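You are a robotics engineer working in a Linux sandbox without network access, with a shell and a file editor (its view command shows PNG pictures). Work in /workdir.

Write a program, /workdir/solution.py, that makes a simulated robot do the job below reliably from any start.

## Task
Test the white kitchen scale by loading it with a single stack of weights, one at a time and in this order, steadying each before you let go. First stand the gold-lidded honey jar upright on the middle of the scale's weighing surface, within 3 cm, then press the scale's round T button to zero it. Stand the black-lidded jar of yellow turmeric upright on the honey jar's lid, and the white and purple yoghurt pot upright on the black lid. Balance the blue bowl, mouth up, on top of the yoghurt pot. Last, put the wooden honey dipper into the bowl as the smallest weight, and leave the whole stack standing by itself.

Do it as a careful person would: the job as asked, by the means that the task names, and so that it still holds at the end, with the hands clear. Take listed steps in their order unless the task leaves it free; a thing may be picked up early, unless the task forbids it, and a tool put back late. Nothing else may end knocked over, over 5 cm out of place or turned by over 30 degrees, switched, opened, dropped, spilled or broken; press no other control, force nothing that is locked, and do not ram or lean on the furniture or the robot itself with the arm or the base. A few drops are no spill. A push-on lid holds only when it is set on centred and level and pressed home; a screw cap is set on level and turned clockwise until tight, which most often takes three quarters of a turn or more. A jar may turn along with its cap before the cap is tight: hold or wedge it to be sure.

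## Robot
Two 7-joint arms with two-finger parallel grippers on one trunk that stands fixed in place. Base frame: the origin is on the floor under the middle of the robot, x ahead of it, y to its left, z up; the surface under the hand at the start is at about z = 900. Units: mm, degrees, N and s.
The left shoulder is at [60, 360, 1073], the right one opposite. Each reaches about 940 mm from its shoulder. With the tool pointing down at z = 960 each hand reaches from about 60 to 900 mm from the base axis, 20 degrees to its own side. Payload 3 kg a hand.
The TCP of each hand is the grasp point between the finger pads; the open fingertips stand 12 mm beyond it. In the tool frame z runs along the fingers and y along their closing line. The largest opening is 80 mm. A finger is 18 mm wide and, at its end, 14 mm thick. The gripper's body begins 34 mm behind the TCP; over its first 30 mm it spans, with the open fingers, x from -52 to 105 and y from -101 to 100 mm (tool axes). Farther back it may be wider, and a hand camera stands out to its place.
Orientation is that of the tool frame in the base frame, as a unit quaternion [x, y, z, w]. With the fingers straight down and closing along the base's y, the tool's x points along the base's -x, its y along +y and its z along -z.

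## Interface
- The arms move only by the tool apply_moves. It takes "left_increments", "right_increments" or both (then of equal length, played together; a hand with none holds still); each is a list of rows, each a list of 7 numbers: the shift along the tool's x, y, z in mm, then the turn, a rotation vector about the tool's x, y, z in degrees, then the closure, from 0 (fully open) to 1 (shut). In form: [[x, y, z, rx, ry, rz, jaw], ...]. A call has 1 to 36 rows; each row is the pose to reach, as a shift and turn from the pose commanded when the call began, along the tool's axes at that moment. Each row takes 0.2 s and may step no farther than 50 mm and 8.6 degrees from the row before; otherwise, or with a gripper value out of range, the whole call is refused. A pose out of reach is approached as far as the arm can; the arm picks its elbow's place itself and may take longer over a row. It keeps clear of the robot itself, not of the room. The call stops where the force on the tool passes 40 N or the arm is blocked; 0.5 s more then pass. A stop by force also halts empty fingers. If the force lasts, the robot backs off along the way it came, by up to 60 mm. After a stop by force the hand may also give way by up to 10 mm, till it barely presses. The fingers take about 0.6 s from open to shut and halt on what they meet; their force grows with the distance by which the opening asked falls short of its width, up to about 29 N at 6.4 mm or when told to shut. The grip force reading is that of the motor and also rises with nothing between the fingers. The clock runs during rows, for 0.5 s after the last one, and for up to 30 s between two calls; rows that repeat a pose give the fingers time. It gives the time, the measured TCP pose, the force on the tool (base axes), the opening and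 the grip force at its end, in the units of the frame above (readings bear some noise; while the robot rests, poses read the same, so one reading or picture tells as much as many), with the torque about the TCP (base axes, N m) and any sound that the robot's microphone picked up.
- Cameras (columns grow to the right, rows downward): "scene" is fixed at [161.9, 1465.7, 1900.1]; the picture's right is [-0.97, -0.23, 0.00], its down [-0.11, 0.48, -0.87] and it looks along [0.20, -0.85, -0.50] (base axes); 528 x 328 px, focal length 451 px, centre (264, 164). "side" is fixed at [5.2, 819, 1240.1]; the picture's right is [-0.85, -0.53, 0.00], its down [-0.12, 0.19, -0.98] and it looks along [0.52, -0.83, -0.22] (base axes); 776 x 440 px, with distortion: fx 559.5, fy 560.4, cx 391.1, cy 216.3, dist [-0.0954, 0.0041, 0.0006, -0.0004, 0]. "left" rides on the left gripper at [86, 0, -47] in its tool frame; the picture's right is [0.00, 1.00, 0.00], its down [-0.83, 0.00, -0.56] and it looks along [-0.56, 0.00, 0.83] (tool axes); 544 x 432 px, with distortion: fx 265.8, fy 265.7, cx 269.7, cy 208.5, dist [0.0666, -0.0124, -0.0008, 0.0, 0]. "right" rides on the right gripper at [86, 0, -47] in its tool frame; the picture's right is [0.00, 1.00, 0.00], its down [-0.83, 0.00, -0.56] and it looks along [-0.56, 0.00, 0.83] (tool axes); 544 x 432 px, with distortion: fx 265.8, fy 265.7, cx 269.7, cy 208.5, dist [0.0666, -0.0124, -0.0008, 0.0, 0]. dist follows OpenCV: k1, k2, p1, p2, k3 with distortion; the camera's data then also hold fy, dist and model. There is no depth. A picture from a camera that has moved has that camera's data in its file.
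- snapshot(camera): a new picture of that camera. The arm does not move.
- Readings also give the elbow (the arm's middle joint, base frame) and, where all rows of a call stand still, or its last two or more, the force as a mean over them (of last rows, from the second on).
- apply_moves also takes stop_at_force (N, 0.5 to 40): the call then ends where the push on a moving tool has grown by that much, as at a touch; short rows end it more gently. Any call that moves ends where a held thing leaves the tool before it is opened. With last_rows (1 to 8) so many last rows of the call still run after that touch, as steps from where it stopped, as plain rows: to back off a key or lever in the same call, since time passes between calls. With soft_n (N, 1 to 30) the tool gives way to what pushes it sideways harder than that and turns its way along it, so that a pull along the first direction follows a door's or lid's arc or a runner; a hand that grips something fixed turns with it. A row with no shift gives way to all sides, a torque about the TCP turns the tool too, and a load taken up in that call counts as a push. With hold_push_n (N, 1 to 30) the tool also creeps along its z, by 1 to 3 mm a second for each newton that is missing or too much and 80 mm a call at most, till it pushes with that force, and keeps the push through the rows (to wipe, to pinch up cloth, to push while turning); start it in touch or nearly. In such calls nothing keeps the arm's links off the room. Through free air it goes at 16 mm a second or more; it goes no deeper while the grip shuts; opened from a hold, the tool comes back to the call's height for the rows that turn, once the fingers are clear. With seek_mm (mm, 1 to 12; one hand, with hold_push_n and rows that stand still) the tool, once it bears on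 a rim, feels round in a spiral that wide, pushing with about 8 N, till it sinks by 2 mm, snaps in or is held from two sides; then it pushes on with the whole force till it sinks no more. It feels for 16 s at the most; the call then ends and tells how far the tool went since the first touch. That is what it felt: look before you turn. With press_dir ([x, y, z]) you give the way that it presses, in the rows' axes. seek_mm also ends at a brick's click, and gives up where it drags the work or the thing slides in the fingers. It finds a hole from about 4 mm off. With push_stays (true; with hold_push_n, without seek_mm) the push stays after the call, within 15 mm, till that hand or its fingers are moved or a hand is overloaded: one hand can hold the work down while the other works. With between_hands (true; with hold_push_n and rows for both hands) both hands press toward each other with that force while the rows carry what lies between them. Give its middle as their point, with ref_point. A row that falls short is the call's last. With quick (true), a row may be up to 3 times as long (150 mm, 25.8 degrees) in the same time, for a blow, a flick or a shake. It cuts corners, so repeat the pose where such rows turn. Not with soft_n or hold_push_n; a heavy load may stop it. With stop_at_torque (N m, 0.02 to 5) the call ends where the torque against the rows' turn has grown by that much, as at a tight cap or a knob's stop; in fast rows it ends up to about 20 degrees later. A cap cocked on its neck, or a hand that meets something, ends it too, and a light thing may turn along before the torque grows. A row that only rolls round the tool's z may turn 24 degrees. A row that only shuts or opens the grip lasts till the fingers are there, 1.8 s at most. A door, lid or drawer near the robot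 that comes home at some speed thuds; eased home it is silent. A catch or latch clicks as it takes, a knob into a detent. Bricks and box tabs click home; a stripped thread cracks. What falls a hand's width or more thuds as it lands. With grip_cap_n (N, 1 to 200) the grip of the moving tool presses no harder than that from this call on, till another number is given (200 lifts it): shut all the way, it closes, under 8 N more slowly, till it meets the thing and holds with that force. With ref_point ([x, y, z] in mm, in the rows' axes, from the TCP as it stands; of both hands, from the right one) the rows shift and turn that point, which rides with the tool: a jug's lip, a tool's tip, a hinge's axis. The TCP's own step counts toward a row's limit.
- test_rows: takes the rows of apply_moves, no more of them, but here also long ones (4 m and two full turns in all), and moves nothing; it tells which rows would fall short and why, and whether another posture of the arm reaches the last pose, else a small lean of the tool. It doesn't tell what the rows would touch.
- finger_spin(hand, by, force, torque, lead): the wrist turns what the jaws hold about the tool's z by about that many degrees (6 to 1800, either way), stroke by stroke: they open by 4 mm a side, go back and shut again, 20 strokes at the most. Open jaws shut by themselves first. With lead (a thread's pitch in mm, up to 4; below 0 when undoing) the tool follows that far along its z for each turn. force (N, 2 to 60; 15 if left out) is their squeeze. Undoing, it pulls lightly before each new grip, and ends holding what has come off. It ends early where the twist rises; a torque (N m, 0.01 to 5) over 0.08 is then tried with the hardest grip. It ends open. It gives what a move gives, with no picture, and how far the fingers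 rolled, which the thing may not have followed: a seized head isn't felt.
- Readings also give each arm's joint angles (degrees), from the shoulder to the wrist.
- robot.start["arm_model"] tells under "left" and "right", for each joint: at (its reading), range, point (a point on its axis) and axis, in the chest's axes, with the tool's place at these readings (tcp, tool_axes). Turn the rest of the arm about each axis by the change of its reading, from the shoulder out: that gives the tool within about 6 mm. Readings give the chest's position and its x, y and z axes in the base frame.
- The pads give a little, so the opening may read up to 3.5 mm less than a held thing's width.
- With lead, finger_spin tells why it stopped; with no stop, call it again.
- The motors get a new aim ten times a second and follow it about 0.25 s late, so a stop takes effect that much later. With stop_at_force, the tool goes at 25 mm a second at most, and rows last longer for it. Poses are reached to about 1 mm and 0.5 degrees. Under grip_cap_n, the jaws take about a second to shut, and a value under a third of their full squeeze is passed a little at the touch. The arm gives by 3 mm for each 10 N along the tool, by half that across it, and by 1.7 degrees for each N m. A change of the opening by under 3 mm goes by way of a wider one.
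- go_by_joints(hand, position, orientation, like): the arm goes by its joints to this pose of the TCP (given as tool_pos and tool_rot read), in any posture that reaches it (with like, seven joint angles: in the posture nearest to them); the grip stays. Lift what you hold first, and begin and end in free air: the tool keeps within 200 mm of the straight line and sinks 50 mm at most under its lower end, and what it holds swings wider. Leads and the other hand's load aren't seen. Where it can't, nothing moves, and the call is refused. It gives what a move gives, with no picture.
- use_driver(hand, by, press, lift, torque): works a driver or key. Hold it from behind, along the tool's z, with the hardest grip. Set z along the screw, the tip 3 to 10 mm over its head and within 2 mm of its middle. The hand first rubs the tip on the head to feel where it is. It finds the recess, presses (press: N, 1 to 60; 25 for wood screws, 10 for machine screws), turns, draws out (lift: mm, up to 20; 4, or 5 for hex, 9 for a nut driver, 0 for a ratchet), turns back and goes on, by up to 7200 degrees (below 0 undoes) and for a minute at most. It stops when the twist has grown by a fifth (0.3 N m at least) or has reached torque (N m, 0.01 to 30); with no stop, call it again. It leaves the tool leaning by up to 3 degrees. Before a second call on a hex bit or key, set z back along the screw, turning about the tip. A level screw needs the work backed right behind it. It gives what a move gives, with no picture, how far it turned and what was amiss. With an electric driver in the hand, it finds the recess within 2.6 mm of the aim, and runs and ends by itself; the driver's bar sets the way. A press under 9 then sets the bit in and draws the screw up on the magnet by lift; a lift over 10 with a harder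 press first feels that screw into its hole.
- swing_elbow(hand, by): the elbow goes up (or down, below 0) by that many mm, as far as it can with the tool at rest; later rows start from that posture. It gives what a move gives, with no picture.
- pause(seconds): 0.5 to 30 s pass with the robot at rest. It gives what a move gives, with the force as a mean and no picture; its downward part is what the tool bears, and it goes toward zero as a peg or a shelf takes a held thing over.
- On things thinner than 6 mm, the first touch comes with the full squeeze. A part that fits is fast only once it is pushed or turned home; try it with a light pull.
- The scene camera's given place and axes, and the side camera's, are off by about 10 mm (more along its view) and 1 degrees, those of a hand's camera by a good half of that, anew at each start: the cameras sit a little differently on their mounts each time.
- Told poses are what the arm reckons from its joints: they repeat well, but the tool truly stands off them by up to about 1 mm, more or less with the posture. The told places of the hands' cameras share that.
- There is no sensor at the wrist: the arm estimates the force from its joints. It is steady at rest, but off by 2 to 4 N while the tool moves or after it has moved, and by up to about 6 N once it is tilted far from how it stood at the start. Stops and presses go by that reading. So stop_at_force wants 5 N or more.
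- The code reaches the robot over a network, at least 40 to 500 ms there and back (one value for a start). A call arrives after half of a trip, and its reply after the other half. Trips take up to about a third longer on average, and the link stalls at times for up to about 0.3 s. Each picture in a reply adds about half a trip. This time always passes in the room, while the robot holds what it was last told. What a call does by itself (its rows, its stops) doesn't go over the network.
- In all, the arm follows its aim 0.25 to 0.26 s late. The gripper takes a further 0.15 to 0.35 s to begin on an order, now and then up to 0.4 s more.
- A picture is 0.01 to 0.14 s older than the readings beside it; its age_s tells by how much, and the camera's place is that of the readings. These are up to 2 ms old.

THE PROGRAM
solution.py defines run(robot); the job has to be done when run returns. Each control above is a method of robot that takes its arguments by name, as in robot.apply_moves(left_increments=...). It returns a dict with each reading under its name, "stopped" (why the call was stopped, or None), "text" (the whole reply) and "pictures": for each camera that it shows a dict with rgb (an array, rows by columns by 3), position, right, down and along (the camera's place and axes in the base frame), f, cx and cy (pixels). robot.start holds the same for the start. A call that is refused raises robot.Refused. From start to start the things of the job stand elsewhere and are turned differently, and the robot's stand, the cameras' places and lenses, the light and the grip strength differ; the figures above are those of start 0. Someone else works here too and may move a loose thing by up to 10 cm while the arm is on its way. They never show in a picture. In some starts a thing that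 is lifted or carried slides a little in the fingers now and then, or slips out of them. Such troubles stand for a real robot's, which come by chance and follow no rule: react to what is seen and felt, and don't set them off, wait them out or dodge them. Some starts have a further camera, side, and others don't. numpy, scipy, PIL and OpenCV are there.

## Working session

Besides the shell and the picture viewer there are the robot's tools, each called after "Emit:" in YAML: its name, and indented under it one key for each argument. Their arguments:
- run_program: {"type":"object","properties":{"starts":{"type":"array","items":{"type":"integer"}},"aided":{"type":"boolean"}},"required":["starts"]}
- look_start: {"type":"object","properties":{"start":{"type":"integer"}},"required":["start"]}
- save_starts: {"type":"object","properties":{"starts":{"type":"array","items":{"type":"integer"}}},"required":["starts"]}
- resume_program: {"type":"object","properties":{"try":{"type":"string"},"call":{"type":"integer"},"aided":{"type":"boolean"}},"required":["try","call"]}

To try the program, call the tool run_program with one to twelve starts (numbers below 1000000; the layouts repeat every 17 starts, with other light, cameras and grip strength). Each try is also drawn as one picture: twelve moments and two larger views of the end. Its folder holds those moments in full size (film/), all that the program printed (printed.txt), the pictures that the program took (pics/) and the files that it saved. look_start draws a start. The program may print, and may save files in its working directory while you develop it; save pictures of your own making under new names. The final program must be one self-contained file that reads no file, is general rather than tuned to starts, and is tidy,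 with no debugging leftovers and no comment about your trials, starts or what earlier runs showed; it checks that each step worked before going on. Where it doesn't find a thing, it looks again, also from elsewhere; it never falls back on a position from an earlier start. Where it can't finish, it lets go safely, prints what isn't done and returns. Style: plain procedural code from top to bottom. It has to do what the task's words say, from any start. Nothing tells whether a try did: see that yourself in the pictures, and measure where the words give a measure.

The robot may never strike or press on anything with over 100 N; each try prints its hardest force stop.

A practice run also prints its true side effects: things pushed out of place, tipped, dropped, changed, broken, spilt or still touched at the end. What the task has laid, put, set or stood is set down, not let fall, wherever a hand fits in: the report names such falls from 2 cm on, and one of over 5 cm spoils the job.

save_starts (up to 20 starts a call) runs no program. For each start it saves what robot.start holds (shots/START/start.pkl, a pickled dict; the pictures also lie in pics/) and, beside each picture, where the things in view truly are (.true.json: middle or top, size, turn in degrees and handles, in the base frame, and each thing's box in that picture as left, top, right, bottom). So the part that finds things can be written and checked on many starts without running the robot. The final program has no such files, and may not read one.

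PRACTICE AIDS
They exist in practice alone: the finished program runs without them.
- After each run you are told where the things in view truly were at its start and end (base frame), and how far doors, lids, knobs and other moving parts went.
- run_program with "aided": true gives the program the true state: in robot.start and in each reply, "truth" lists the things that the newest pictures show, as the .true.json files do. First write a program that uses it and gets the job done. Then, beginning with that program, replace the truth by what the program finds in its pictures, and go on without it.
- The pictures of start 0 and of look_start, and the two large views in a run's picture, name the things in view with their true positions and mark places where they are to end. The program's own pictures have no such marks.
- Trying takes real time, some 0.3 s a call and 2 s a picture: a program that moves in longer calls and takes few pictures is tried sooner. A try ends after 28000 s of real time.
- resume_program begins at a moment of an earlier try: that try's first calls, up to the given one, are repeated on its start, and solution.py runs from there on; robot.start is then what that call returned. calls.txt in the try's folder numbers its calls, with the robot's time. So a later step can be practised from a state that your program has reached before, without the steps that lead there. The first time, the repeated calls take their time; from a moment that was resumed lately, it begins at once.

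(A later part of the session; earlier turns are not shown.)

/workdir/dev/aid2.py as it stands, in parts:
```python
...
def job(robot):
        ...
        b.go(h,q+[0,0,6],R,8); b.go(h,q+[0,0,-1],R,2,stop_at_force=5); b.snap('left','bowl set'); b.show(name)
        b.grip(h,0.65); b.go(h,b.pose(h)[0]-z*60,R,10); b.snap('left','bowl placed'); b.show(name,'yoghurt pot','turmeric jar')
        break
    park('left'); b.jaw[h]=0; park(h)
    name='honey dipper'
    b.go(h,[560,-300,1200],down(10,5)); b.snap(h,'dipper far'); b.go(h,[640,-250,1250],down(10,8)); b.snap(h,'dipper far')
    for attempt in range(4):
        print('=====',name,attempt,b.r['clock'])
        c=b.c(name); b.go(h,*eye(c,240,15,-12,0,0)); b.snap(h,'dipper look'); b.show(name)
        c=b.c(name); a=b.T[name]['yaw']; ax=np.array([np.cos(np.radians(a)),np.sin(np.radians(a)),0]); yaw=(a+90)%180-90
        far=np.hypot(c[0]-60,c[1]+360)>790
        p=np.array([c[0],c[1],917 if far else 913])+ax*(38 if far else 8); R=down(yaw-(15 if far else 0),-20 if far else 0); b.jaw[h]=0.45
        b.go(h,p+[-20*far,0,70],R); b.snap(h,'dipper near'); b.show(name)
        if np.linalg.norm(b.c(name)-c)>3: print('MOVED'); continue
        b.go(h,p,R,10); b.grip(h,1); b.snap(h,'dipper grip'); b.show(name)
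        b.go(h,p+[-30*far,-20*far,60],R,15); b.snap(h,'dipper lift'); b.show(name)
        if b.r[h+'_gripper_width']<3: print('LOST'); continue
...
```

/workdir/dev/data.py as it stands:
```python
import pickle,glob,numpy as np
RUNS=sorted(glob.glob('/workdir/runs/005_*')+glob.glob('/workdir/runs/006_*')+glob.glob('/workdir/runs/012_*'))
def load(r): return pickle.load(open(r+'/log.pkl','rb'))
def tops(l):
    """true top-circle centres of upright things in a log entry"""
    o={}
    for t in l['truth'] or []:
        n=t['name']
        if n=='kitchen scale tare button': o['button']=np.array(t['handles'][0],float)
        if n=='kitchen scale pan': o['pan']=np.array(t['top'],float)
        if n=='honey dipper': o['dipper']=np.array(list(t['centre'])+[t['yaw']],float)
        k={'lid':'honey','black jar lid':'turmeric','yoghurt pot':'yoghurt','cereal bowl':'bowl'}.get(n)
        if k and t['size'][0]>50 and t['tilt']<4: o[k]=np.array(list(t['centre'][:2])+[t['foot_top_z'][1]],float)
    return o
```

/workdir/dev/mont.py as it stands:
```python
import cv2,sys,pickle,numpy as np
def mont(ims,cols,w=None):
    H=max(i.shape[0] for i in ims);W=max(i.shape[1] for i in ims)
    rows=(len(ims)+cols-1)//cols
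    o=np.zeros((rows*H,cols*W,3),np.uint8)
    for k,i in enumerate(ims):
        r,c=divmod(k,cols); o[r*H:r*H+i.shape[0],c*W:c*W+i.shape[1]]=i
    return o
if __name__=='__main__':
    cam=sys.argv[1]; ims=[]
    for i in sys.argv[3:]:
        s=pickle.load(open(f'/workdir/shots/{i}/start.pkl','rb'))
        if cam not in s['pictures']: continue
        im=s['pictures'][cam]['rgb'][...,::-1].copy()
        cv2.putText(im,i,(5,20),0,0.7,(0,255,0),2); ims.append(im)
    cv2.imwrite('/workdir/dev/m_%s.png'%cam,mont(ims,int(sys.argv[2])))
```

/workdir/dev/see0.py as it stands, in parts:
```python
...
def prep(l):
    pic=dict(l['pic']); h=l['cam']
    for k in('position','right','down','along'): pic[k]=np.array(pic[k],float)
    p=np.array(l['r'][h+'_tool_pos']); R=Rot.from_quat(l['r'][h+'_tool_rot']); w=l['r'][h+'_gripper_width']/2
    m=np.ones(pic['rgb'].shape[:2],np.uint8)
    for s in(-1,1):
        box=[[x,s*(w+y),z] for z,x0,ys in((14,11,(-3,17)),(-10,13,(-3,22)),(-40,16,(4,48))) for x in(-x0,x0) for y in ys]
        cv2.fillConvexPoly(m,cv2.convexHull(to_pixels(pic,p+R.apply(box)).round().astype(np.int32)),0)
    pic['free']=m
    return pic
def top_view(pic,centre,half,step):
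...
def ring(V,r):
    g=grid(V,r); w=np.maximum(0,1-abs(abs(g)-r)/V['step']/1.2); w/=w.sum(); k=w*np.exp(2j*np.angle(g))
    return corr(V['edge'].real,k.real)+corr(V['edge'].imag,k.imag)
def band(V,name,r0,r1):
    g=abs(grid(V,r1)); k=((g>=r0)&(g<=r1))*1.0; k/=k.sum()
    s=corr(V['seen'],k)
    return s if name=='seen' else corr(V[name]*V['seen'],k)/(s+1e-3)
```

View /workdir/dev/v.png

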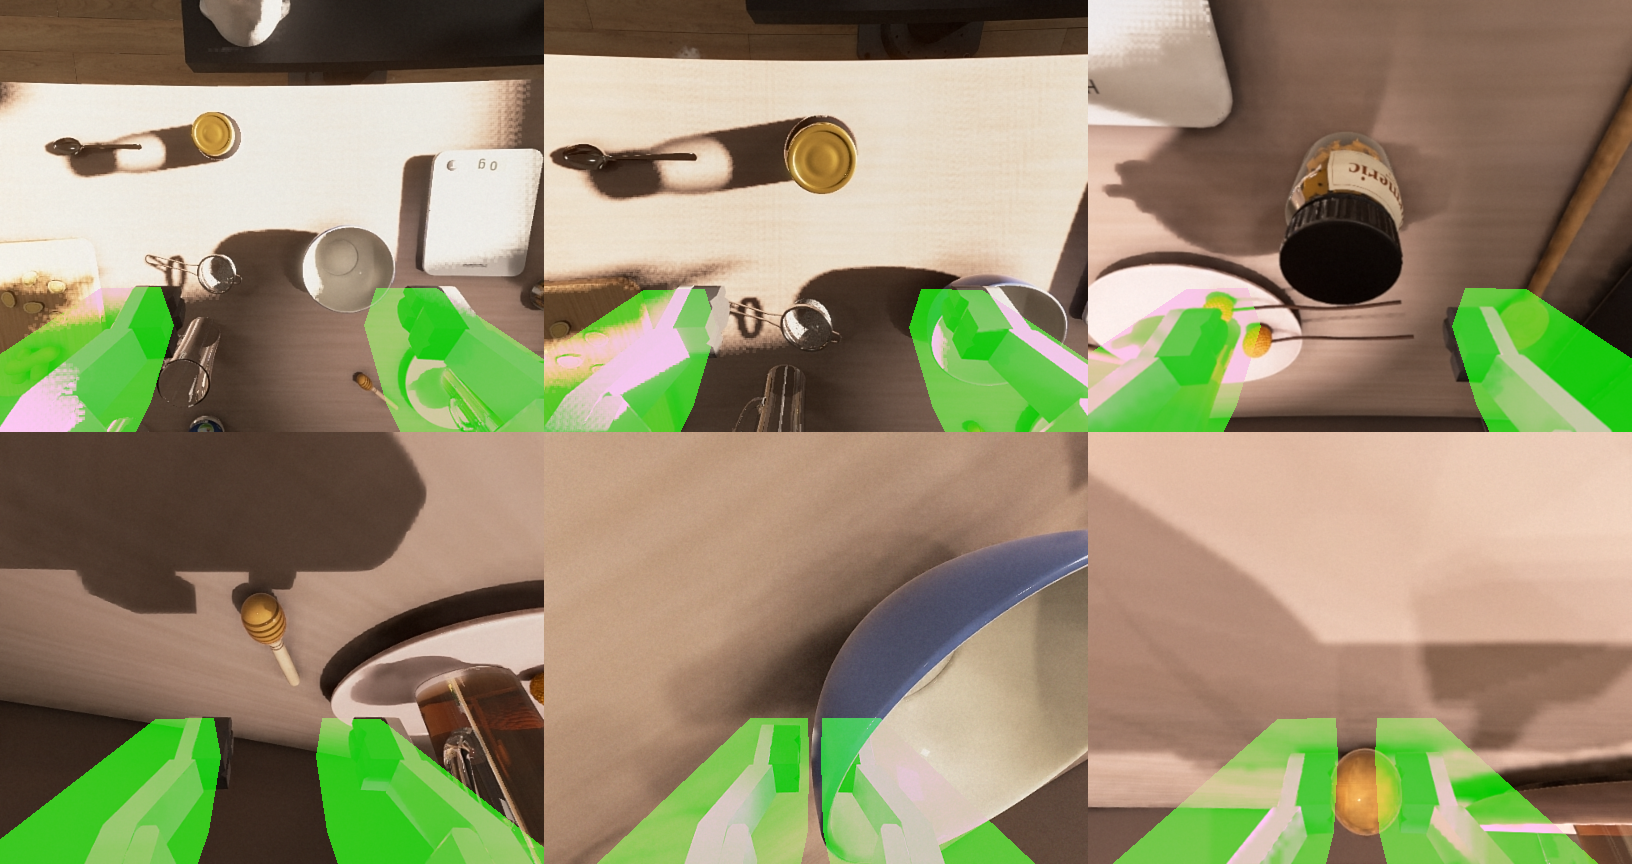

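```bash
cd /workdir; sed -i 's/((14,11,(-3,17)),(-10,13,(-3,22)),(-40,16,(4,48)))/((13,10,(-2,16)),(-10,11,(-2,20)),(-40,13,(8,42)))/' dev/see0.py; cat > dev/e2.py <<'E'
import sys; sys.path.insert(0,'/workdir/dev')
from see0 import *; from data import *
from multiprocessing import Pool
cv2.setNumThreads(1)
K={'button':(11,921),'honey':(29.5,999),'turmeric':(27,989),'yoghurt':(33,967),'bowl':(74,968)}
def one(r):
    out=[]
    for i,l in enumerate(load(r)):
        if not any(l['tag'].endswith(k) for k in('survey','survey2','look','placed')) and not(l['tag']=='calib' and i%2==0): continue
        T=tops(l); p=prep(l)
        for k,(R,z) in K.items():
            if k in T: z=T[k][2]
            hgt=p['position'][2]-z
            if hgt<100: continue
            c=p['position']+p['along']*hgt/-p['along'][2]
            step=2.0 if k!='button' else 1.5
            V=top_view(p,c,min(450,hgt*1.2),step)
            s=ring(V,R); mx=(s==ndimage.maximum_filter(s,int(30/step)))&(s>0.2)
            ij=np.argwhere(mx); ij=ij[np.argsort(-s[mx])][:12]
            F={'ring':s,'seen':band(V,'seen',R-3,R+3)}
            for n in('light','yellow','purple','blue','red'):
                F[n+'_in']=band(V,n,0,R*.75); F[n+'_rim']=band(V,n,R-5,R) ; F[n+'_out']=band(V,n,R+3,R+9)
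            for a,b in ij:
                q=V['pts'][a,b]; d=np.linalg.norm(q[:2]-T[k][:2]) if k in T else 999
                out.append(dict(run=r.split('/')[-1],i=i,tag=l['tag'],k=k,d=d,q=q,**{n:float(f[a,b]) for n,f in F.items()}))
    return out
if __name__=='__main__':
    o=sum(Pool(2).map(one,RUNS),[]); pickle.dump(o,open('dev/cand.pkl','wb')); print(len(o))
E
time python3 dev/e2.py; cat > dev/e3.py <<'E'
import pickle,numpy as np,cv2
o=pickle.load(open('/workdir/dev/cand.pkl','rb'))
P={'button':[('light_out-light_in',-.5,2),('yellow_in',-.2,.6),('yellow_out',-.2,.6),('red_out',-.1,.4)],
'honey':[('yellow_in',-.1,.7),('yellow_rim',-.1,.7),('yellow_out',-.1,.7),('red_in',-.1,.4)],
'turmeric':[('light_out-light_in',-.5,2.5),('light_in',2.5,5.6),('yellow_in',-.2,.6),('light_rim-light_in',-1,1)],
'yoghurt':[('purple_rim',-.3,.6),('purple_rim-purple_out',-.3,.6),('purple_rim-purple_in',-.3,.6),('blue_rim',-.4,.4)],
'bowl':[('red_in',-.1,.3),('blue_rim-blue_in',-.2,.3),('yellow_in',-.1,.3),('red_out-red_in',-.2,.3)]}
rows=[]
for k,fs in P.items():
    row=[]
    for f,a,b in fs:
        im=np.full((230,400,3),255,np.uint8)
        for true in(0,1):
          for c in o:
            if c['k']!=k or (c['d']<20)!=true or (true and c['seen']<.75): continue
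            v=eval(f,{},c); cv2.circle(im,(int((v-a)/(b-a)*400),int(230-(c['ring']-.15)/.85*230)),1,(0,150,0) if true else (0,0,255),-1)
        for t in np.linspace(a,b,6)[1:-1]: cv2.putText(im,'%.2f'%t,(int((t-a)/(b-a)*400)-12,226),0,.35,(0,0,0))
        for t in(.4,.6,.8): cv2.putText(im,str(t),(0,int(230-(t-.15)/.85*230)+4),0,.35,(0,0,0))
        cv2.putText(im,k+' '+f,(30,12),0,.45,(0,0,0)); cv2.rectangle(im,(0,0),(399,229),(0,0,0)); row.append(im)
    rows.append(np.hstack(row))
cv2.imwrite('/workdir/dev/v.png',np.vstack(rows))
E
python3 dev/e3.py
```

```text
24008
real	4m33.657s
user	8m10.971s
sys	0m3.266s
```

View /workdir/dev/v.png

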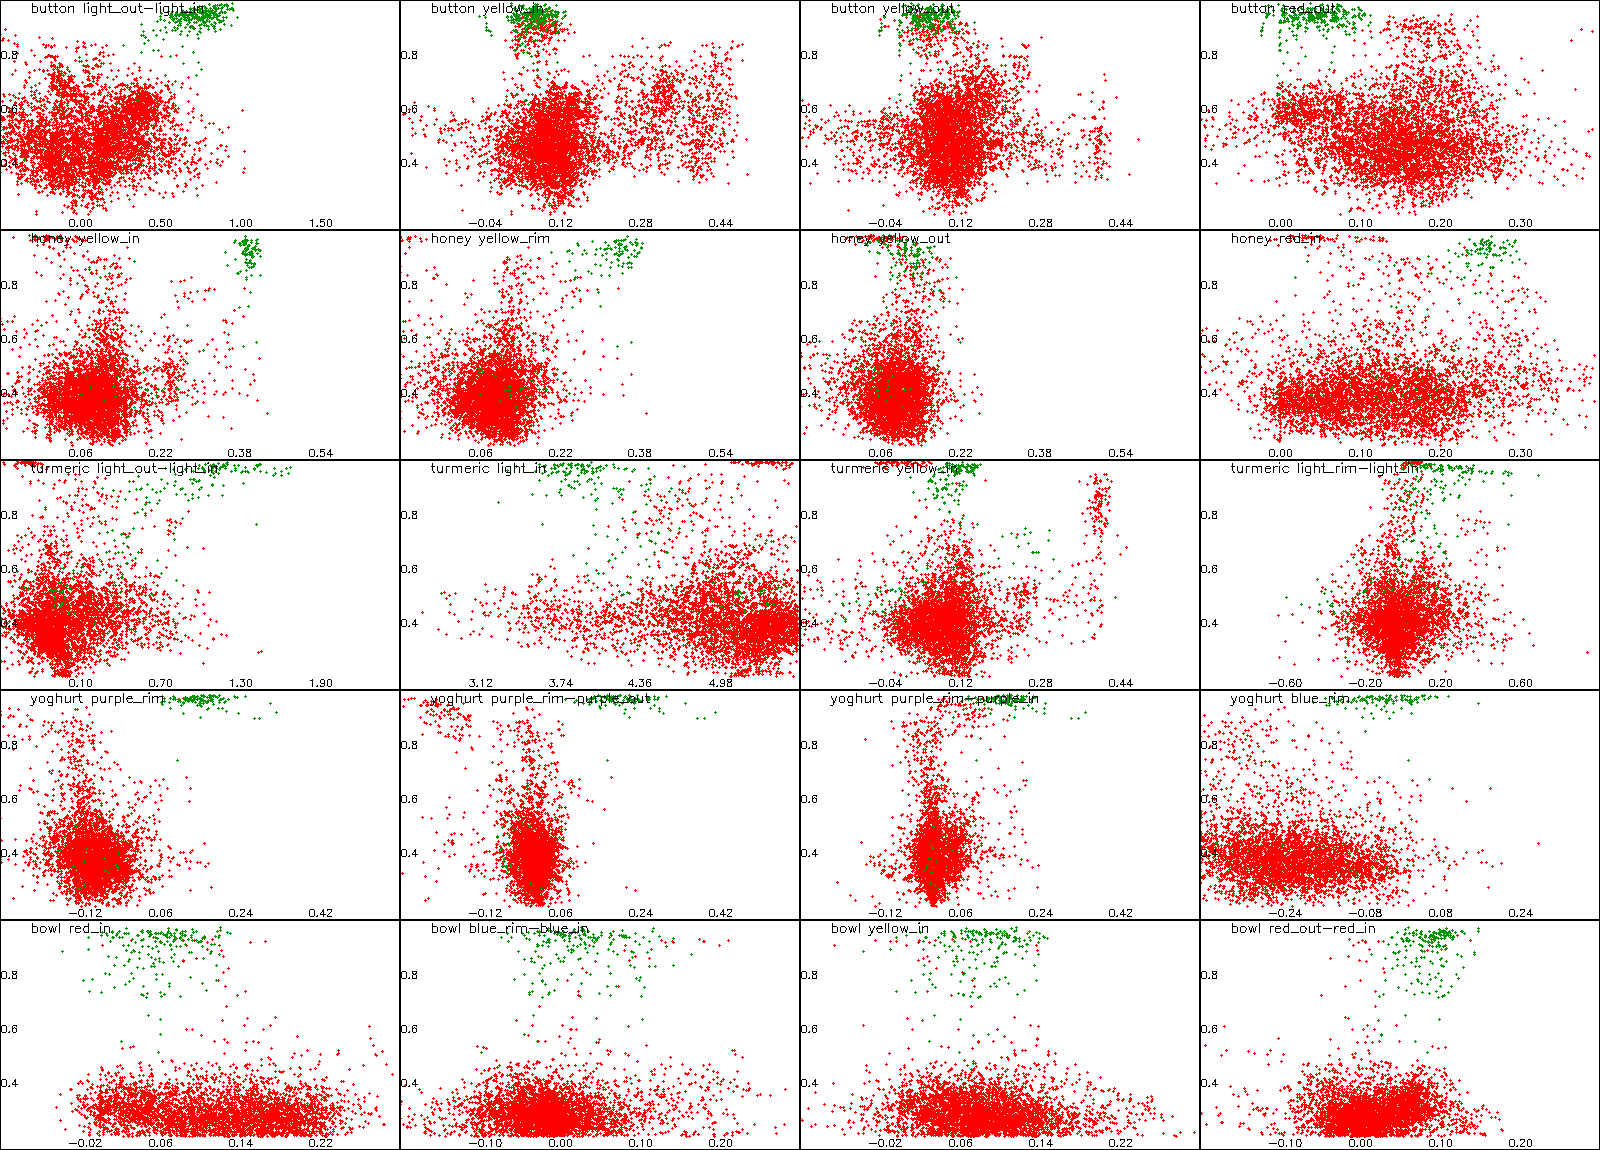

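```bash
cd /workdir; cat > dev/e4.py <<'E'
import sys; sys.path.insert(0,'/workdir/dev')
from data import *
from scipy.spatial.transform import Rotation as Rot
np.set_printoptions(precision=1,suppress=True)
for r in RUNS:
    L=load(r); ref=None; out=[]
    for l in L:
        for n,tag in(('honey jar',)*2,('turmeric jar',)*2,('yoghurt pot',)*2,('cereal bowl',)*2,('honey dipper','dipper')):
            if l['tag'] in[tag+' '+k for k in('grip','lift','over')]:
                h=l['cam']; t=[t for t in l['truth'] if t['name']==n]
                if not t: continue
                t=t[0]; R=Rot.from_quat(l['r'][h+'_tool_rot']); d=R.inv().apply(np.array(t['centre'])-l['r'][h+'_tool_pos'])
                if l['tag'].endswith('grip'): ref=(d,t['tilt'])
                elif np.abs(d-ref[0]).max()>2.2 or abs(t['tilt']-ref[1])>3: out.append(f"{l['tag']} {d-ref[0]} tilt {ref[1]}->{t['tilt']} w {l['r'][h+'_gripper_width']}")
    print(r.split('/')[-1],'F',max(l['r']['right_grasp_force'] for l in L),out)
E
python3 dev/e4.py; grep -B6 -A3 LOST runs/012_start116/out.txt | cut -c1-220
```

```text
005_start0 F 29.8 []
005_start15 F 42.5 []
006_start1 F 38.4 []
006_start10 F 33.5 []
006_start11 F 37.5 []
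006_start12 F 31.5 ['turmeric jar lift [ 0.2  1.  84.9] tilt 0->0 w 0.0']
006_start2 F 42.1 ['turmeric jar lift [ 17.3 -81.1 153.7] tilt 0->90 w 0.0']
006_start3 F 32.4 []
006_start4 F 40.5 []
006_start5 F 27.3 []
006_start6 F 43.8 ['honey jar lift [ 0.6  0.3 74.6] tilt 0->0 w 0.0']
006_start7 F 25.4 []
006_start8 F 44.4 []
006_start9 F 45.4 []
012_start100 F 26.6 ['dipper lift [-17.5   1.7  47.6] tilt 16->18 w 0.0', 'dipper lift [-11.2  11.4  48. ] tilt 23->23 w 0.0', 'dipper lift [-13.1  14.3  35.8] tilt 23->23 w 0.0', 'dipper lift [-13.6  13.2  34.8] tilt 23->23 w 0.0']
012_start113 F 45.5 []
012_start116 F 39.2 ['turmeric jar lift [  0.2  -6.3 104.1] tilt 0->0 w 0.0']
012_start118 F 20.4 ['yoghurt pot lift [0.4 0.6 5.7] tilt 0->0 w 63.2', 'yoghurt pot over [0.1 0.2 5.6] tilt 0->0 w 63.2', 'dipper lift [ 1.9 -0.4  2.5] tilt 4->8 w 21.3']
012_start120 F 27.4 []
012_start123 F 38.4 []
012_start130 F 38.5 []
012_start139 F 40.7 []
    turmeric jar [572.0, 224.0, 943.0] yaw -16.0 tilt 0 [900.0, 986.0] 
grip left 1 53.5 38.8 [-0.9, -1.4, -0.8] None
    turmeric jar [572.0, 225.0, 943.0] yaw -16.0 tilt 0 [900.0, 986.0] 
go left [ 572.  224. 1122.] -> [ 572.2  224.7 1083.5] ang 0.3 stopped in row 9 (left hand): the held thing left the tool; the commanded pose is now the measured one [-0.5, -0.2, 2.5]
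    turmeric jar [572.0, 219.0, 943.0] yaw -18.0 tilt 0 [900.0, 986.0] 
w 0.0
LOST clock: 143.3
left_tool_pos: [572.2, 224.7, 1083.5]
left_tool_rot: [0.002, 1.0, 0.001, 0.002]
left_wrist_force: [-0.5, -0.2, 2.5]
```

```bash
cd /workdir; python3 - <<'E'
import pickle
s=pickle.load(open('shots/0/start.pkl','rb'))
for h in('left','right'): print(h,[(j['at'],j['range']) for j in s['arm_model'][h]['joints']] if 'joints' in s['arm_model'][h] else s['arm_model'][h])
E
cat > dev/see.py <<'E'
import cv2
import numpy as np
from scipy.optimize import least_squares
from scipy.spatial.transform import Rotation


def circle(radius, count=48):
    normals = np.exp(2j * np.pi * np.arange(count) / count)
    return radius * normals, normals


def band(inner, outer):
    return np.concatenate([circle(r, 13)[0] * np.exp(1j * r) for r in np.linspace(inner, outer, 3)])


def patch(x0, x1, y0, y1):
    return (np.linspace(x0, x1, 6)[:, None] + 1j * np.linspace(y0, y1, 4)).ravel()


def lines(*ends):
    points = [np.linspace(a, b, 2 + int(abs(b - a) / 5)) for a, b in ends]
    normals = [np.full(len(p), 1j * (b - a) / abs(b - a)) for p, (a, b) in zip(points, ends)]
    return np.concatenate(points), np.concatenate(normals)


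LOOKS = {
    'button': (circle(11), [('light', band(14, 18), band(4, 9), 0.15, 0.35), ('yellow', band(4, 9), None, 0.28, 0.18),
                            ('red', band(14, 18), None, 0.22, 0.14)]),
    'honey': (circle(29.5), [('yellow', band(8, 24), None, 0.2, 0.32), ('yellow', band(8, 24), band(38, 46), 0.05, 0.15)]),
    'turmeric': (circle(27), [('light', band(31, 42), band(8, 23), 0.05, 0.35), ('yellow', band(8, 23), None, 0.28, 0.2)]),
    'yoghurt': (circle(32.5), [('purple', band(29, 33), band(38, 44), 0.03, 0.1), ('purple', band(29, 33), None, -0.04, 0.04)]),
    'bowl': (circle(74, 96), [('red', band(20, 60), None, 0.22, 0.15), ('yellow', band(20, 60), None, 0.3, 0.2)]),
}


def to_pixels(pic, points):
    x, y, depth = np.moveaxis((points - pic['position']) @ pic['axes'], -1, 0)
    x, y = x / np.maximum(depth, 1e-3), y / np.maximum(depth, 1e-3)
    r2 = np.minimum(x * x + y * y, 4.0)
    k1, k2, p1, p2, k3 = pic['dist']
    gain = 1 + r2 * (k1 + r2 * (k2 + r2 * k3))
    u = x * gain + 2 * p1 * x * y + p2 * (r2 + 2 * x * x)
    v = y * gain + 2 * p2 * x * y + p1 * (r2 + 2 * y * y)
    return np.stack([pic['f'] * u + pic['cx'], pic['fy'] * v + pic['cy']], -1)


def remounted(pic, mount):
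    return dict(pic, position=pic['position'] + pic['axes'] @ mount[:3],
                axes=pic['axes'] @ Rotation.from_rotvec(mount[3:], degrees=True).as_matrix())


def prep(l, mount=np.zeros(6)):
    pic=dict(l['pic']); h=l['cam']
    pic['axes']=np.array([pic['right'],pic['down'],pic['along']],float).T; pic['position']=np.array(pic['position'],float)
    pic=remounted(pic,mount)
    p=np.array(l['r'][h+'_tool_pos']); R=Rotation.from_quat(l['r'][h+'_tool_rot']); w=l['r'][h+'_gripper_width']/2
    m=np.ones(pic['rgb'].shape[:2],np.uint8)
    for s in(-1,1):
        box=[[x,s*(w+y),z] for z,x0,ys in((13,10,(-2,16)),(-10,11,(-2,20)),(-40,13,(8,42))) for x in(-x0,x0) for y in ys]
        cv2.fillConvexPoly(m,cv2.convexHull(to_pixels(pic,p+R.apply(box)).round().astype(np.int32)),0)
    pic['free']=m
    return pic


def top_view(pic, centre, half, step):
    span = np.arange(-half, half + step, step)
    points = np.stack(np.broadcast_arrays(centre[0] + span[None, :], centre[1] + span[:, None], centre[2]), -1)
    pixels = to_pixels(pic, points).astype(np.float32)
    grain = step * pic['f'] / np.linalg.norm(centre - pic['position'])
    rgb = cv2.GaussianBlur(pic['rgb'].astype(np.float32), (0, 0), max(0.6, 0.5 * grain))
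    rgb = cv2.remap(rgb, pixels, None, cv2.INTER_LINEAR, borderMode=cv2.BORDER_REPLICATE)
    (r, g, b), full = cv2.split(rgb), rgb.max(2) + 12
    view = {'corner': complex(*points[0, 0, :2]), 'step': step, 'rgb': rgb,
            'seen': cv2.remap(pic['free'], pixels, None, cv2.INTER_NEAREST).astype(np.float32),
            'light': np.log(rgb.mean(2) + 12), 'yellow': (np.minimum(r, g) - b) / full,
            'purple': (b - g) / full, 'red': (r - g) / full}
    edge, strength = 0, (EPS * step) ** 2
    for name, weight in (('light', 1), ('yellow', 2), ('red', 2)):
        smooth = weight / 8 * cv2.GaussianBlur(view[name], (0, 0), 0.8)
        slope = cv2.Sobel(smooth, -1, 1, 0) + 1j * cv2.Sobel(smooth, -1, 0, 1)
        edge, strength = edge + slope ** 2, strength + abs(slope) ** 2
    edge = edge / (strength + (FLOOR**2)) * view['seen']
    view['edge cos'], view['edge sin'] = edge.real.astype(np.float32), edge.imag.astype(np.float32)
    return view
EPS=0.0; FLOOR=0.015

def sample(view, name, places):
    at = ((places - view['corner']) / view['step']).astype(np.complex64)
    return np.vstack([cv2.remap(view[name], part.real.copy(), part.imag.copy(), cv2.INTER_LINEAR)
                      for part in np.array_split(at, 1 + len(at) // 20000)])


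def likeness(view, look, at, turn):
    (outline, normals), tests = look
    score = np.ones(len(at))
    for name, inside, outside, none, full in tests:
        live = np.flatnonzero(score)
        if not len(live):
            return score
        value = sample(view, name, at[live, None] + turn[live, None] * inside).mean(1)
        if outside is not None:
            value -= sample(view, name, at[live, None] + turn[live, None] * outside).mean(1)
        score[live] *= np.clip((value - none) / (full - none), 0, 1)
    live = np.flatnonzero(score)
    if len(live):
        places, wanted = at[live, None] + turn[live, None] * outline, (turn[live, None] * normals) ** 2
        score[live] *= (sample(view, 'edge cos', places) * wanted.real + sample(view, 'edge sin', places) * wanted.imag).mean(1)
    return score


def trials(centre, radius, step, turns):
    span = step * np.arange(-int(radius / step), int(radius / step) + 1)
    at = (span[:, None] + 1j * span).ravel()
    at = complex(*centre[:2]) + at[abs(at) <= radius]
    return np.repeat(at, len(turns)), np.tile(np.exp(1j * np.radians(turns)), len(at))


def match(pic, name, centre, radius, turns=(0,)):
    look = LOOKS[name]; size = abs(look[0][0]).max() + 25
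    centre=np.array(centre,float)
    at, turn = trials(centre, radius, 2, turns)
    score = likeness(top_view(pic, centre, radius + size, 2), look, at, turn)
    best = score.argmax(); coarse = score[best]
    centre = np.array([at[best].real, at[best].imag, centre[2]])
    if coarse < 0.1: return coarse, centre, 0
    at, turn = trials(centre, 5, 0.5, np.angle(turn[best], deg=True) + (np.arange(-8, 9, 2) if len(turns) > 1 else np.zeros(1)))
    score = likeness(top_view(pic, centre, size, 1), (look[0], []), at, turn)
    weight = np.maximum(score - 0.85 * score.max(), 0) + 1e-12
    at = np.average(at, weights=weight)
    return coarse, np.array([at.real, at.imag, centre[2]]), np.angle(np.average(turn, weights=weight), deg=True)


def solve_mount(pics, found, z):
    pixels = [to_pixels(p, f) for p, f in zip(pics, found)]
    def misses(v):
        out = [(to_pixels(remounted(p, v[:6]), v[6:]) - px) / 0.5 for p, px in zip(pics, pixels)]
        return np.concatenate(out + [v[:3] / 5, v[3:6] / 0.5, [(v[8] - z) / 1.0]])
    fit = least_squares(misses, np.r_[np.zeros(6), np.median(found, 0)], loss='soft_l1')
    return fit.x[:6], fit.x[6:], abs(fit.fun[:2 * len(pics)]) * 0.5
E
cat > dev/e5.py <<'E'
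import sys; sys.path.insert(0,'/workdir/dev')
from see import *; from data import *
np.set_printoptions(precision=1,suppress=True,linewidth=200)
M={}
for r in RUNS:
    L=load(r); t=[tops(l)['button'] for l in L if 'button' in tops(l)][0]; line=r.split('/')[-1]
    for h in('left','right'):
        pics=[prep(l) for l in L if l['tag']=='calib' and l['cam']==h]
        F=[match(p,'button',t-[0,0,1],30) for p in pics]
        ok=[i for i,f in enumerate(F) if f[0]>0.6]
        m,q,res=solve_mount([pics[i] for i in ok],[F[i][1] for i in ok],920)
        M[r,h]=m; line+=f" | {len(ok)}/{len(pics)} {m} b{q-t} res {res.max():.1f}"
    print(line)
pickle.dump(M,open('dev/mounts.pkl','wb'))
E
time python3 dev/e5.py
```

```text
left {'at': [7.64, 4.02, 3.68, 95.65, -0.26, 80.37, 11.37], 'range': [[-164.0, 164.0], [-99.0, 99.0], [-164.0, 164.0], [6.0, 174.0], [-164.0, 164.0], [-33.0, 179.0], [-209.0, 119.0]], 'point': [[60.0, 360.0, 0.0], [60.0, 360.0, 0.0], [81.9, 357.1, 315.2], [162.6, 340.9, 309.5], [547.4, 264.0, 326.4], [547.4, 264.0, 326.4], [633.6, 246.7, 219.3]], 'axis': [[0.0, 0.0, -1.0], [0.133, 0.9911, 0.0], [-0.0694, 0.0093, -0.9975], [0.1962, 0.9806, -0.0045], [-0.9665, 0.1941, 0.1678], [0.1969, 0.9804, 0.0], [0.0004, -0.0001, 1.0]], 'slides': [False, False, False, False, False, False, False], 'tcp': [633.6, 246.7, 119.3], 'tool_axes': [[-1.0, -0.0001, 0.0004], [-0.0001, 1.0, 0.0001], [-0.0004, 0.0001, -1.0]]}
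right {'at': [3.41, -8.2, 5.04, 103.06, 0.73, 85.05, 8.4], 'range': [[-164.0, 164.0], [-99.0, 99.0], [-164.0, 164.0], [6.0, 174.0], [-164.0, 164.0], [-33.0, 179.0], [-209.0, 119.0]], 'point': [[60.0, -360.0, 0.0], [60.0, -360.0, 0.0], [15.0, -362.7, 312.8], [95.8, -350.6, 324.5], [481.1, -293.1, 374.0], [481.1, -293.1, 374.0], [568.3, -280.4, 267.1]], 'axis': [[0.0, 0.0, 1.0], [-0.0594, 0.9982, 0.0], [-0.1424, -0.0085, 0.9898], [-0.1459, 0.9892, -0.0125], [0.9859, 0.1444, -0.0852], [-0.1449, 0.9895, 0.0002], [0.001, 0.0004, -1.0]], 'slides': [False, False, False, False, False, False, False], 'tcp': [568.4, -280.3, 167.1], 'tool_axes': [[-1.0, 0.0013, -0.001], [0.0013, 1.0, 0.0004], [0.001, 0.0004, -1.0]]}
005_start0 | 5/5 [-4.   4.6 -4.4  0.4  0.2 -0.4] b[ 0.8 -1.1 -1.5] res 0.4 | 5/5 [-4.   0.2  1.8 -0.  -0.6  0.2] b[ 0.7 -0.  -1.4] res 0.3
005_start15 | 5/5 [ 2.   2.3 -9.4  0.1 -0.1 -0.5] b[ 0.2 -2.  -2. ] res 0.4 | 5/5 [-7.3  4.2 10.2 -0.   0.3 -0.4] b[ 0.8 -1.  -1.1] res 0.5
006_start1 | 5/5 [ 2.8  0.1  8.8  0.3 -0.2 -0.8] b[ 0.7  0.7 -1.4] res 0.3 | 5/5 [-1.8 -4.   1.7  0.2  0.   0.4] b[-0.2  0.8 -1. ] res 0.2
006_start10 | 5/5 [ 1.1 -2.3 -6.2 -0.3  0.   0.3] b[ 0.3 -1.7 -0.9] res 0.4 | 5/5 [-0.9 -1.4 13.3 -0.1  0.2 -0.4] b[ 0.7 -0.4 -1.1] res 0.2
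006_start11 | 5/5 [ -7.8   4.8 -11.9   0.1  -0.4  -1.1] b[-0.2 -0.7 -1.8] res 0.3 | 5/5 [-2.3  3.6 -8.3 -0.8  0.1 -0. ] b[-0.1 -1.4 -0.9] res 0.1
006_start12 | 5/5 [-5.9 -1.2  5.3 -0.6  0.5  0.6] b[-0.5  1.1 -1. ] res 0.5 | 5/5 [-0.7  4.  11.5 -0.1  0.1  0.3] b[-1.2  0.4 -1. ] res 0.1
006_start2 | 5/5 [ -6.7   0.1 -11.6   0.7   0.1   0.1] b[ 1.3 -0.9 -1.8] res 0.3 | 5/5 [ 0.4  0.3 18.5  0.5  0.1  0.2] b[ 0.4  0.2 -1.1] res 0.2
006_start3 | 5/5 [ 4.  -4.1  1.5 -0.   0.4  0.8] b[ 0.9 -1.1 -1.3] res 0.5 | 5/5 [ 0.6 -1.5  2.5 -0.4 -0.1 -0.1] b[ 0.9 -1.5 -0.7] res 0.1
006_start4 | 5/5 [ 2.3  2.2 10.8  0.2  0.7  0.2] b[ 0.8 -0.1 -1.3] res 0.2 | 5/5 [-0.3  6.2  0.8 -0.2 -0.6  0.1] b[ 0.3  0.1 -0.9] res 0.2
006_start5 | 5/5 [ 1.4  5.2 -1.6  0.  -0.4 -0.2] b[-0.5 -0.2 -0.9] res 0.3 | 5/5 [  0.9  -1.3 -11.   -0.2  -0.   -0.1] b[ 0.2 -1.4 -0.8] res 0.2
006_start6 | 5/5 [-12.1  -0.7   3.2   0.   -0.4  -0.5] b[-0.7  0.8 -1.6] res 0.4 | 5/5 [ 4.2 -2.5 -3.9  0.5  0.3  0.4] b[-0.8 -0.6 -1.2] res 0.2
006_start7 | 5/5 [-4.1  4.6 -5.2 -0.3  0.2 -0.8] b[-0.2 -1.3 -1.3] res 0.2 | 5/5 [-2.5 -4.3  1.4  1.   0.2  0. ] b[ 0.6 -0.4 -1. ] res 0.2
006_start8 | 5/5 [ 5.2  2.4 -2.  -0.3  0.1 -0.2] b[ 1.2  0.5 -1.3] res 0.3 | 5/5 [ 2.7  2.5 -3.4 -0.2 -0.2  0.1] b[ 0.3  0.2 -1.4] res 0.6
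006_start9 | 5/5 [ 0.3 -0.7  0.6  0.1  0.1  0.1] b[-0.  -0.4 -1.3] res 0.2 | 5/5 [ -0.2   0.3 -12.7  -0.1  -0.   -0.1] b[ 0.5 -1.3 -1.2] res 0.2
012_start100 | 8/8 [-0.6  4.7 -3.6  0.3 -0.  -0.4] b[ 1.4  0.5 -1.7] res 0.4 | 8/8 [-1.1 -2.3  5.6  0.9 -0.2 -0. ] b[ 0.1  0.2 -1.3] res 1.6
012_start113 | 8/8 [-2.   6.5 -1.6 -0.1  0.9  0.1] b[ 1.3 -1.3 -2.3] res 0.4 | 8/8 [-7.1 -2.7 -1.3  0.   0.4  0.3] b[ 1.2  0.  -1.5] res 0.6
012_start116 | 8/8 [-0.9  7.2 -0.7  0.2  0.2 -0.1] b[ 0.3 -1.5 -2.7] res 0.6 | 8/8 [ 5.6  2.3 -2.  -0.6 -0.5 -0.4] b[ 0.5 -0.2 -1.2] res 0.9
012_start118 | 8/8 [-2.7 -0.6  9.3 -0.  -0.3 -0.7] b[ 0.3  0.6 -1.5] res 0.8 | 8/8 [-1.8 -1.8 12.2 -0.1  0.6  0.6] b[-0.2 -0.3 -0.9] res 0.2
012_start120 | 8/8 [ 8.2 -0.6 -2.1  0.1  0.2  0. ] b[ 0.9 -0.2 -1.8] res 0.6 | 8/8 [-8.   5.6 -1.5 -0.2 -0.1  0.3] b[ 0.3 -1.2 -1.1] res 0.3
012_start123 | 8/8 [-2.1 -2.8  7.   0.7  0.1 -0.1] b[ 0.5  1.3 -1.7] res 0.8 | 8/8 [-3.6 -1.6  1.5 -0.2  0.2  0.3] b[-0.3  0.4 -1.1] res 0.7
012_start130 | 8/8 [ 2.7 -3.2 -3.8  0.2 -0.2 -0. ] b[ 0.6 -1.6 -2.7] res 0.5 | 7/8 [ -2.4  -2.9 -14.2   0.3  -0.1  -0. ] b[ 0.8 -1.5 -1.2] res 0.3
012_start139 | 8/8 [ 1.   0.4  1.5  0.5 -0.2 -0.2] b[ 0.1 -0.4 -2.1] res 0.5 | 8/8 [ 1.4 -3.8  5.1  0.2  0.3 -0.1] b[ 0.6 -0.7 -1.2] res 0.3
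real	0m4.425s
user	0m3.532s
sys	0m0.784s
```

```bash
cd /workdir; sed -i 's|\[v\[:3\] / 5, v\[3:6\] / 0.5|[v[:3] / [5, 5, 9], v[3:6] / 0.5|' dev/see.py; python3 dev/e5.py >/dev/null; cat > dev/e6.py <<'E'
import sys; sys.path.insert(0,'/workdir/dev')
from see import *; from data import *
from multiprocessing import Pool
from collections import defaultdict
cv2.setNumThreads(1)
np.set_printoptions(precision=1,suppress=True,linewidth=200)
M=pickle.load(open('dev/mounts.pkl','rb'))
Z={'button':920,'honey':999,'turmeric':989,'yoghurt':967,'bowl':968}
def one(r):
    out=[]
    for i,l in enumerate(load(r)):
        T=tops(l); tag=l['tag']
        if tag in('survey','survey2'):
            p=prep(l)
            for k in Z:
                s,q,_=match(p,k,[520,p['position'][1]*.7,Z[k]],480)
                vis=k in T and sample(top_view(p,T[k],100,2),'seen',complex(*T[k][:2])+LOOKS[k][0][0][None]).mean()>.9
                out.append((r,i,tag,k,s,q-T[k] if k in T else np.ones(3)*999,vis))
        elif tag.split()[-1] in('look','near','placed','watch'):
            k=[k for k in Z if k in tag]
            if not k or k[0] not in T: continue
            k=k[0]; p=prep(l,M[r,l['cam']]); s,q,_=match(p,k,T[k],110); out.append((r,i,tag,k,s,q-T[k],True))
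    return out
if __name__=='__main__':
    o=sum(Pool(2).map(one,RUNS),[]); G=defaultdict(list)
    for x in o: G[x[2],x[3]].append(x)
    nm=lambda x:x[0].split('start')[1]+':%d'%x[1]
    for g,xs in G.items():
        good=[x for x in xs if np.linalg.norm(x[5][:2])<(30 if 'surv' in g[0] else 10)]; bad=[x for x in xs if not any(x is y for y in good)]
        gv=[x for x in good if x[6]]; e=np.array([x[5][:2] for x in gv]) if gv else np.zeros((1,2))
        print(g,len(gv),'low',[(nm(x),round(x[4],2)) for x in sorted(gv,key=lambda x:x[4])[:3]],'mean',e.mean(0),'sd',e.std(0),'max %.1f'%np.linalg.norm(e,axis=1).max(),
          'FALSE',[(nm(x),round(x[4],2),'vis'*int(x[6])) for x in sorted(bad,key=lambda x:-x[4]-x[6])[:3]])
E
time python3 dev/e6.py | sed 's/np.float64//g; s/[()]//g'| tr -d "'"
```

```text
survey, button 42 low [130:1, 0.7, 130:0, 0.87, 8:1, 0.91] mean [-0.3  1.3] sd [5.8 7.6] max 23.2 FALSE [120:1, 0.55, vis, 120:0, 0.44, vis]
survey, honey 22 low [113:1, 0.86, 130:1, 0.87, 11:1, 0.87] mean [-0.2 -0. ] sd [5.7 5.1] max 13.9 FALSE [118:0, 0.69, , 11:0, 0.38, , 2:0, 0.25, ]
survey, turmeric 21 low [120:0, 0.87, 2:0, 0.88, 118:0, 0.88] mean [-0.9  0.1] sd [4.9 5.9] max 16.6 FALSE [130:1, 0.67, , 11:1, 0.47, , 3:1, 0.46, ]
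survey, yoghurt 22 low [116:0, 0.93, 12:0, 0.95, 0:0, 0.95] mean [-1.3  0. ] sd [4.1 6.5] max 15.5 FALSE [4:1, 0.59, , 123:1, 0.55, , 6:1, 0.52, ]
survey, bowl 17 low [2:1, 0.76, 130:1, 0.83, 10:1, 0.84] mean [-1.3  0.9] sd [6.7 4. ] max 14.6 FALSE [15:0, 0.41, , 123:0, 0.4, , 2:0, 0.39, ]
survey2, button 17 low [7:2, 0.64, 116:2, 0.66, 11:3, 0.66] mean [-1.8  1.4] sd [5.3 5.6] max 12.7 FALSE [120:3, 0.61, vis, 3:2, 0.66, , 130:3, 0.59, ]
survey2, honey 6 low [3:3, 0.91, 9:3, 0.92, 139:3, 0.92] mean [0.7 1.6] sd [4.3 3.5] max 9.2 FALSE [118:2, 0.39, , 118:3, 0.14, , 130:2, 0.13, ]
survey2, turmeric 19 low [118:2, 0.86, 4:2, 0.86, 7:2, 0.9] mean [-1.1  0.2] sd [3.5 4.9] max 12.9 FALSE [130:3, 0.68, , 7:3, 0.63, , 12:3, 0.62, ]
survey2, yoghurt 4 low [118:2, 0.95, 116:2, 0.96, 15:2, 0.97] mean [-1.8 -0.6] sd [2.9 3.7] max 6.7 FALSE [7:3, 0.67, , 10:3, 0.67, , 2:3, 0.66, ]
survey2, bowl 22 low [100:3, 0.84, 8:3, 0.86, 130:3, 0.88] mean [-0.1  1.6] sd [6.1 3.7] max 13.1 FALSE [4:2, 0.78, , 123:2, 0.77, , 6:2, 0.68, ]
honey jar look, honey 23 low [130:20, 0.88, 120:20, 0.91, 12:14, 0.92] mean [-1.5 -0.2] sd [0.8 0.9] max 3.5 FALSE []
honey jar near, honey 23 low [130:21, 0.78, 113:21, 0.81, 11:15, 0.82] mean [0.1 0.5] sd [1.3 0.7] max 3.7 FALSE []
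honey jar placed, honey 22 low [120:27, 0.87, 130:27, 0.9, 15:21, 0.95] mean [-1.6  0.4] sd [0.8 0.7] max 3.8 FALSE []
turmeric jar look, turmeric 24 low [120:30, 0.86, 0:24, 0.94, 1:24, 0.94] mean [ 0.1 -0.1] sd [0.7 1. ] max 1.8 FALSE []
turmeric jar near, turmeric 24 low [7:25, 0.74, 6:31, 0.77, 2:25, 0.85] mean [ 0.5 -0.1] sd [1.8 1. ] max 4.0 FALSE []
turmeric jar placed, turmeric 21 low [120:37, 0.95, 130:37, 0.95, 123:37, 0.96] mean [-0.9  0. ] sd [0.8 0.9] max 2.6 FALSE []
yoghurt pot look, yoghurt 25 low [8:32, 0.97, 0:34, 0.97, 116:44, 0.97] mean [-0.4  0.1] sd [1.8 1.7] max 3.3 FALSE []
yoghurt pot near, yoghurt 25 low [6:39, 0.38, 116:45, 0.71, 0:33, 0.82] mean [ 0.8 -0.1] sd [1.9 1.8] max 4.2 FALSE []
yoghurt pot placed, yoghurt 21 low [6:47, 0.92, 12:45, 0.93, 118:45, 0.93] mean [0.3 0.4] sd [1.6 1.7] max 3.9 FALSE []
cereal bowl look, bowl 23 low [120:46, 0.89, 130:46, 0.91, 100:46, 0.91] mean [-0.2  0.4] sd [0.6 0.7] max 2.3 FALSE []
cereal bowl near, bowl 23 low [11:41, 0.47, 15:41, 0.5, 15:43, 0.73] mean [1.4 0.8] sd [1.3 0.8] max 3.9 FALSE []
bowl watch, bowl 19 low [113:51, 0.64, 9:45, 0.65, 7:45, 0.66] mean [-1.4  2.5] sd [1.4 2.6] max 9.0 FALSE [11:47, 0.67, vis]
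bowl placed, bowl 21 low [100:53, 0.84, 8:47, 0.86, 120:53, 0.92] mean [0.1 0.4] sd [0.8 1.4] max 3.6 FALSE []
real	1m40.220s
user	2m30.787s
sys	0m31.904s
```

```bash
cd /workdir; cat > dev/e7.py <<'E'
import sys; sys.path.insert(0,'/workdir/dev')
from see import *; from data import *
from mont import mont
M=pickle.load(open('dev/mounts.pkl','rb'))
def rect(p,c,yaw,hx,hy,step):
    a=np.arange(-hx,hx,step)[None,:]+1j*np.arange(-hy,hy,step)[:,None]; a=a*np.exp(1j*np.radians(yaw))+complex(*c[:2])
    px=to_pixels(p,np.stack([a.real,a.imag,np.full(a.shape,c[2])],-1)).astype(np.float32)
    return cv2.remap(p['rgb'],px,None,cv2.INTER_CUBIC)[...,::-1].astype(np.float32)
def ticks(im,hx,hy,step):
    im=im.astype(np.uint8).copy()
    for v in range(-hx//20*20,hx,20): x=int((v+hx)/step); cv2.line(im,(x,0),(x,6),(255,0,0)); cv2.putText(im,str(v),(x-8,18),0,.33,(255,0,0))
    for v in range(-hy//20*20,hy,20): y=int((v+hy)/step); cv2.line(im,(0,y),(6,y),(255,0,0)); cv2.putText(im,str(v),(8,y+3),0,.33,(255,0,0))
    return im
S=[];D=[];ims=[];disp=[]
for r in RUNS:
    L=load(r)
    for i,l in enumerate(L):
        T=tops(l); p=prep(l,M[r,l['cam']])
        if i==4 and 'pan' in T: S.append(rect(p,T['pan'],0,150,110,0.5))
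        if l['tag']=='dipper look' and 'dipper' in T and not(r.endswith('100') and i>58):
            D.append(rect(p,T['dipper'][:3]+[0,0,1],T['dipper'][3],80,40,0.25))
        if l['tag']=='display' and 'button' in T: disp.append(rect(p,T['button']+[0,55,-3],-90,50,22,1.0))
a=ticks(np.median(S,0),150,110,.5); b=ticks(np.median(D,0),80,40,.25)
small=mont([cv2.resize(d,None,fx=.25,fy=.25,interpolation=cv2.INTER_AREA).astype(np.uint8) for d in D[:32]],8)
dd=mont([d.astype(np.uint8) for d in disp[:48]],12)
W=1280; pad=lambda im,h: cv2.copyMakeBorder(im,0,h-im.shape[0],0,W-im.shape[1],0)
cv2.imwrite('dev/v.png',np.vstack([pad(np.hstack([a,cv2.copyMakeBorder(b,0,120,0,0,0)]),440),pad(small,320),pad(dd,176)]))
E
python3 dev/e7.py
```

```text
(no output)
```

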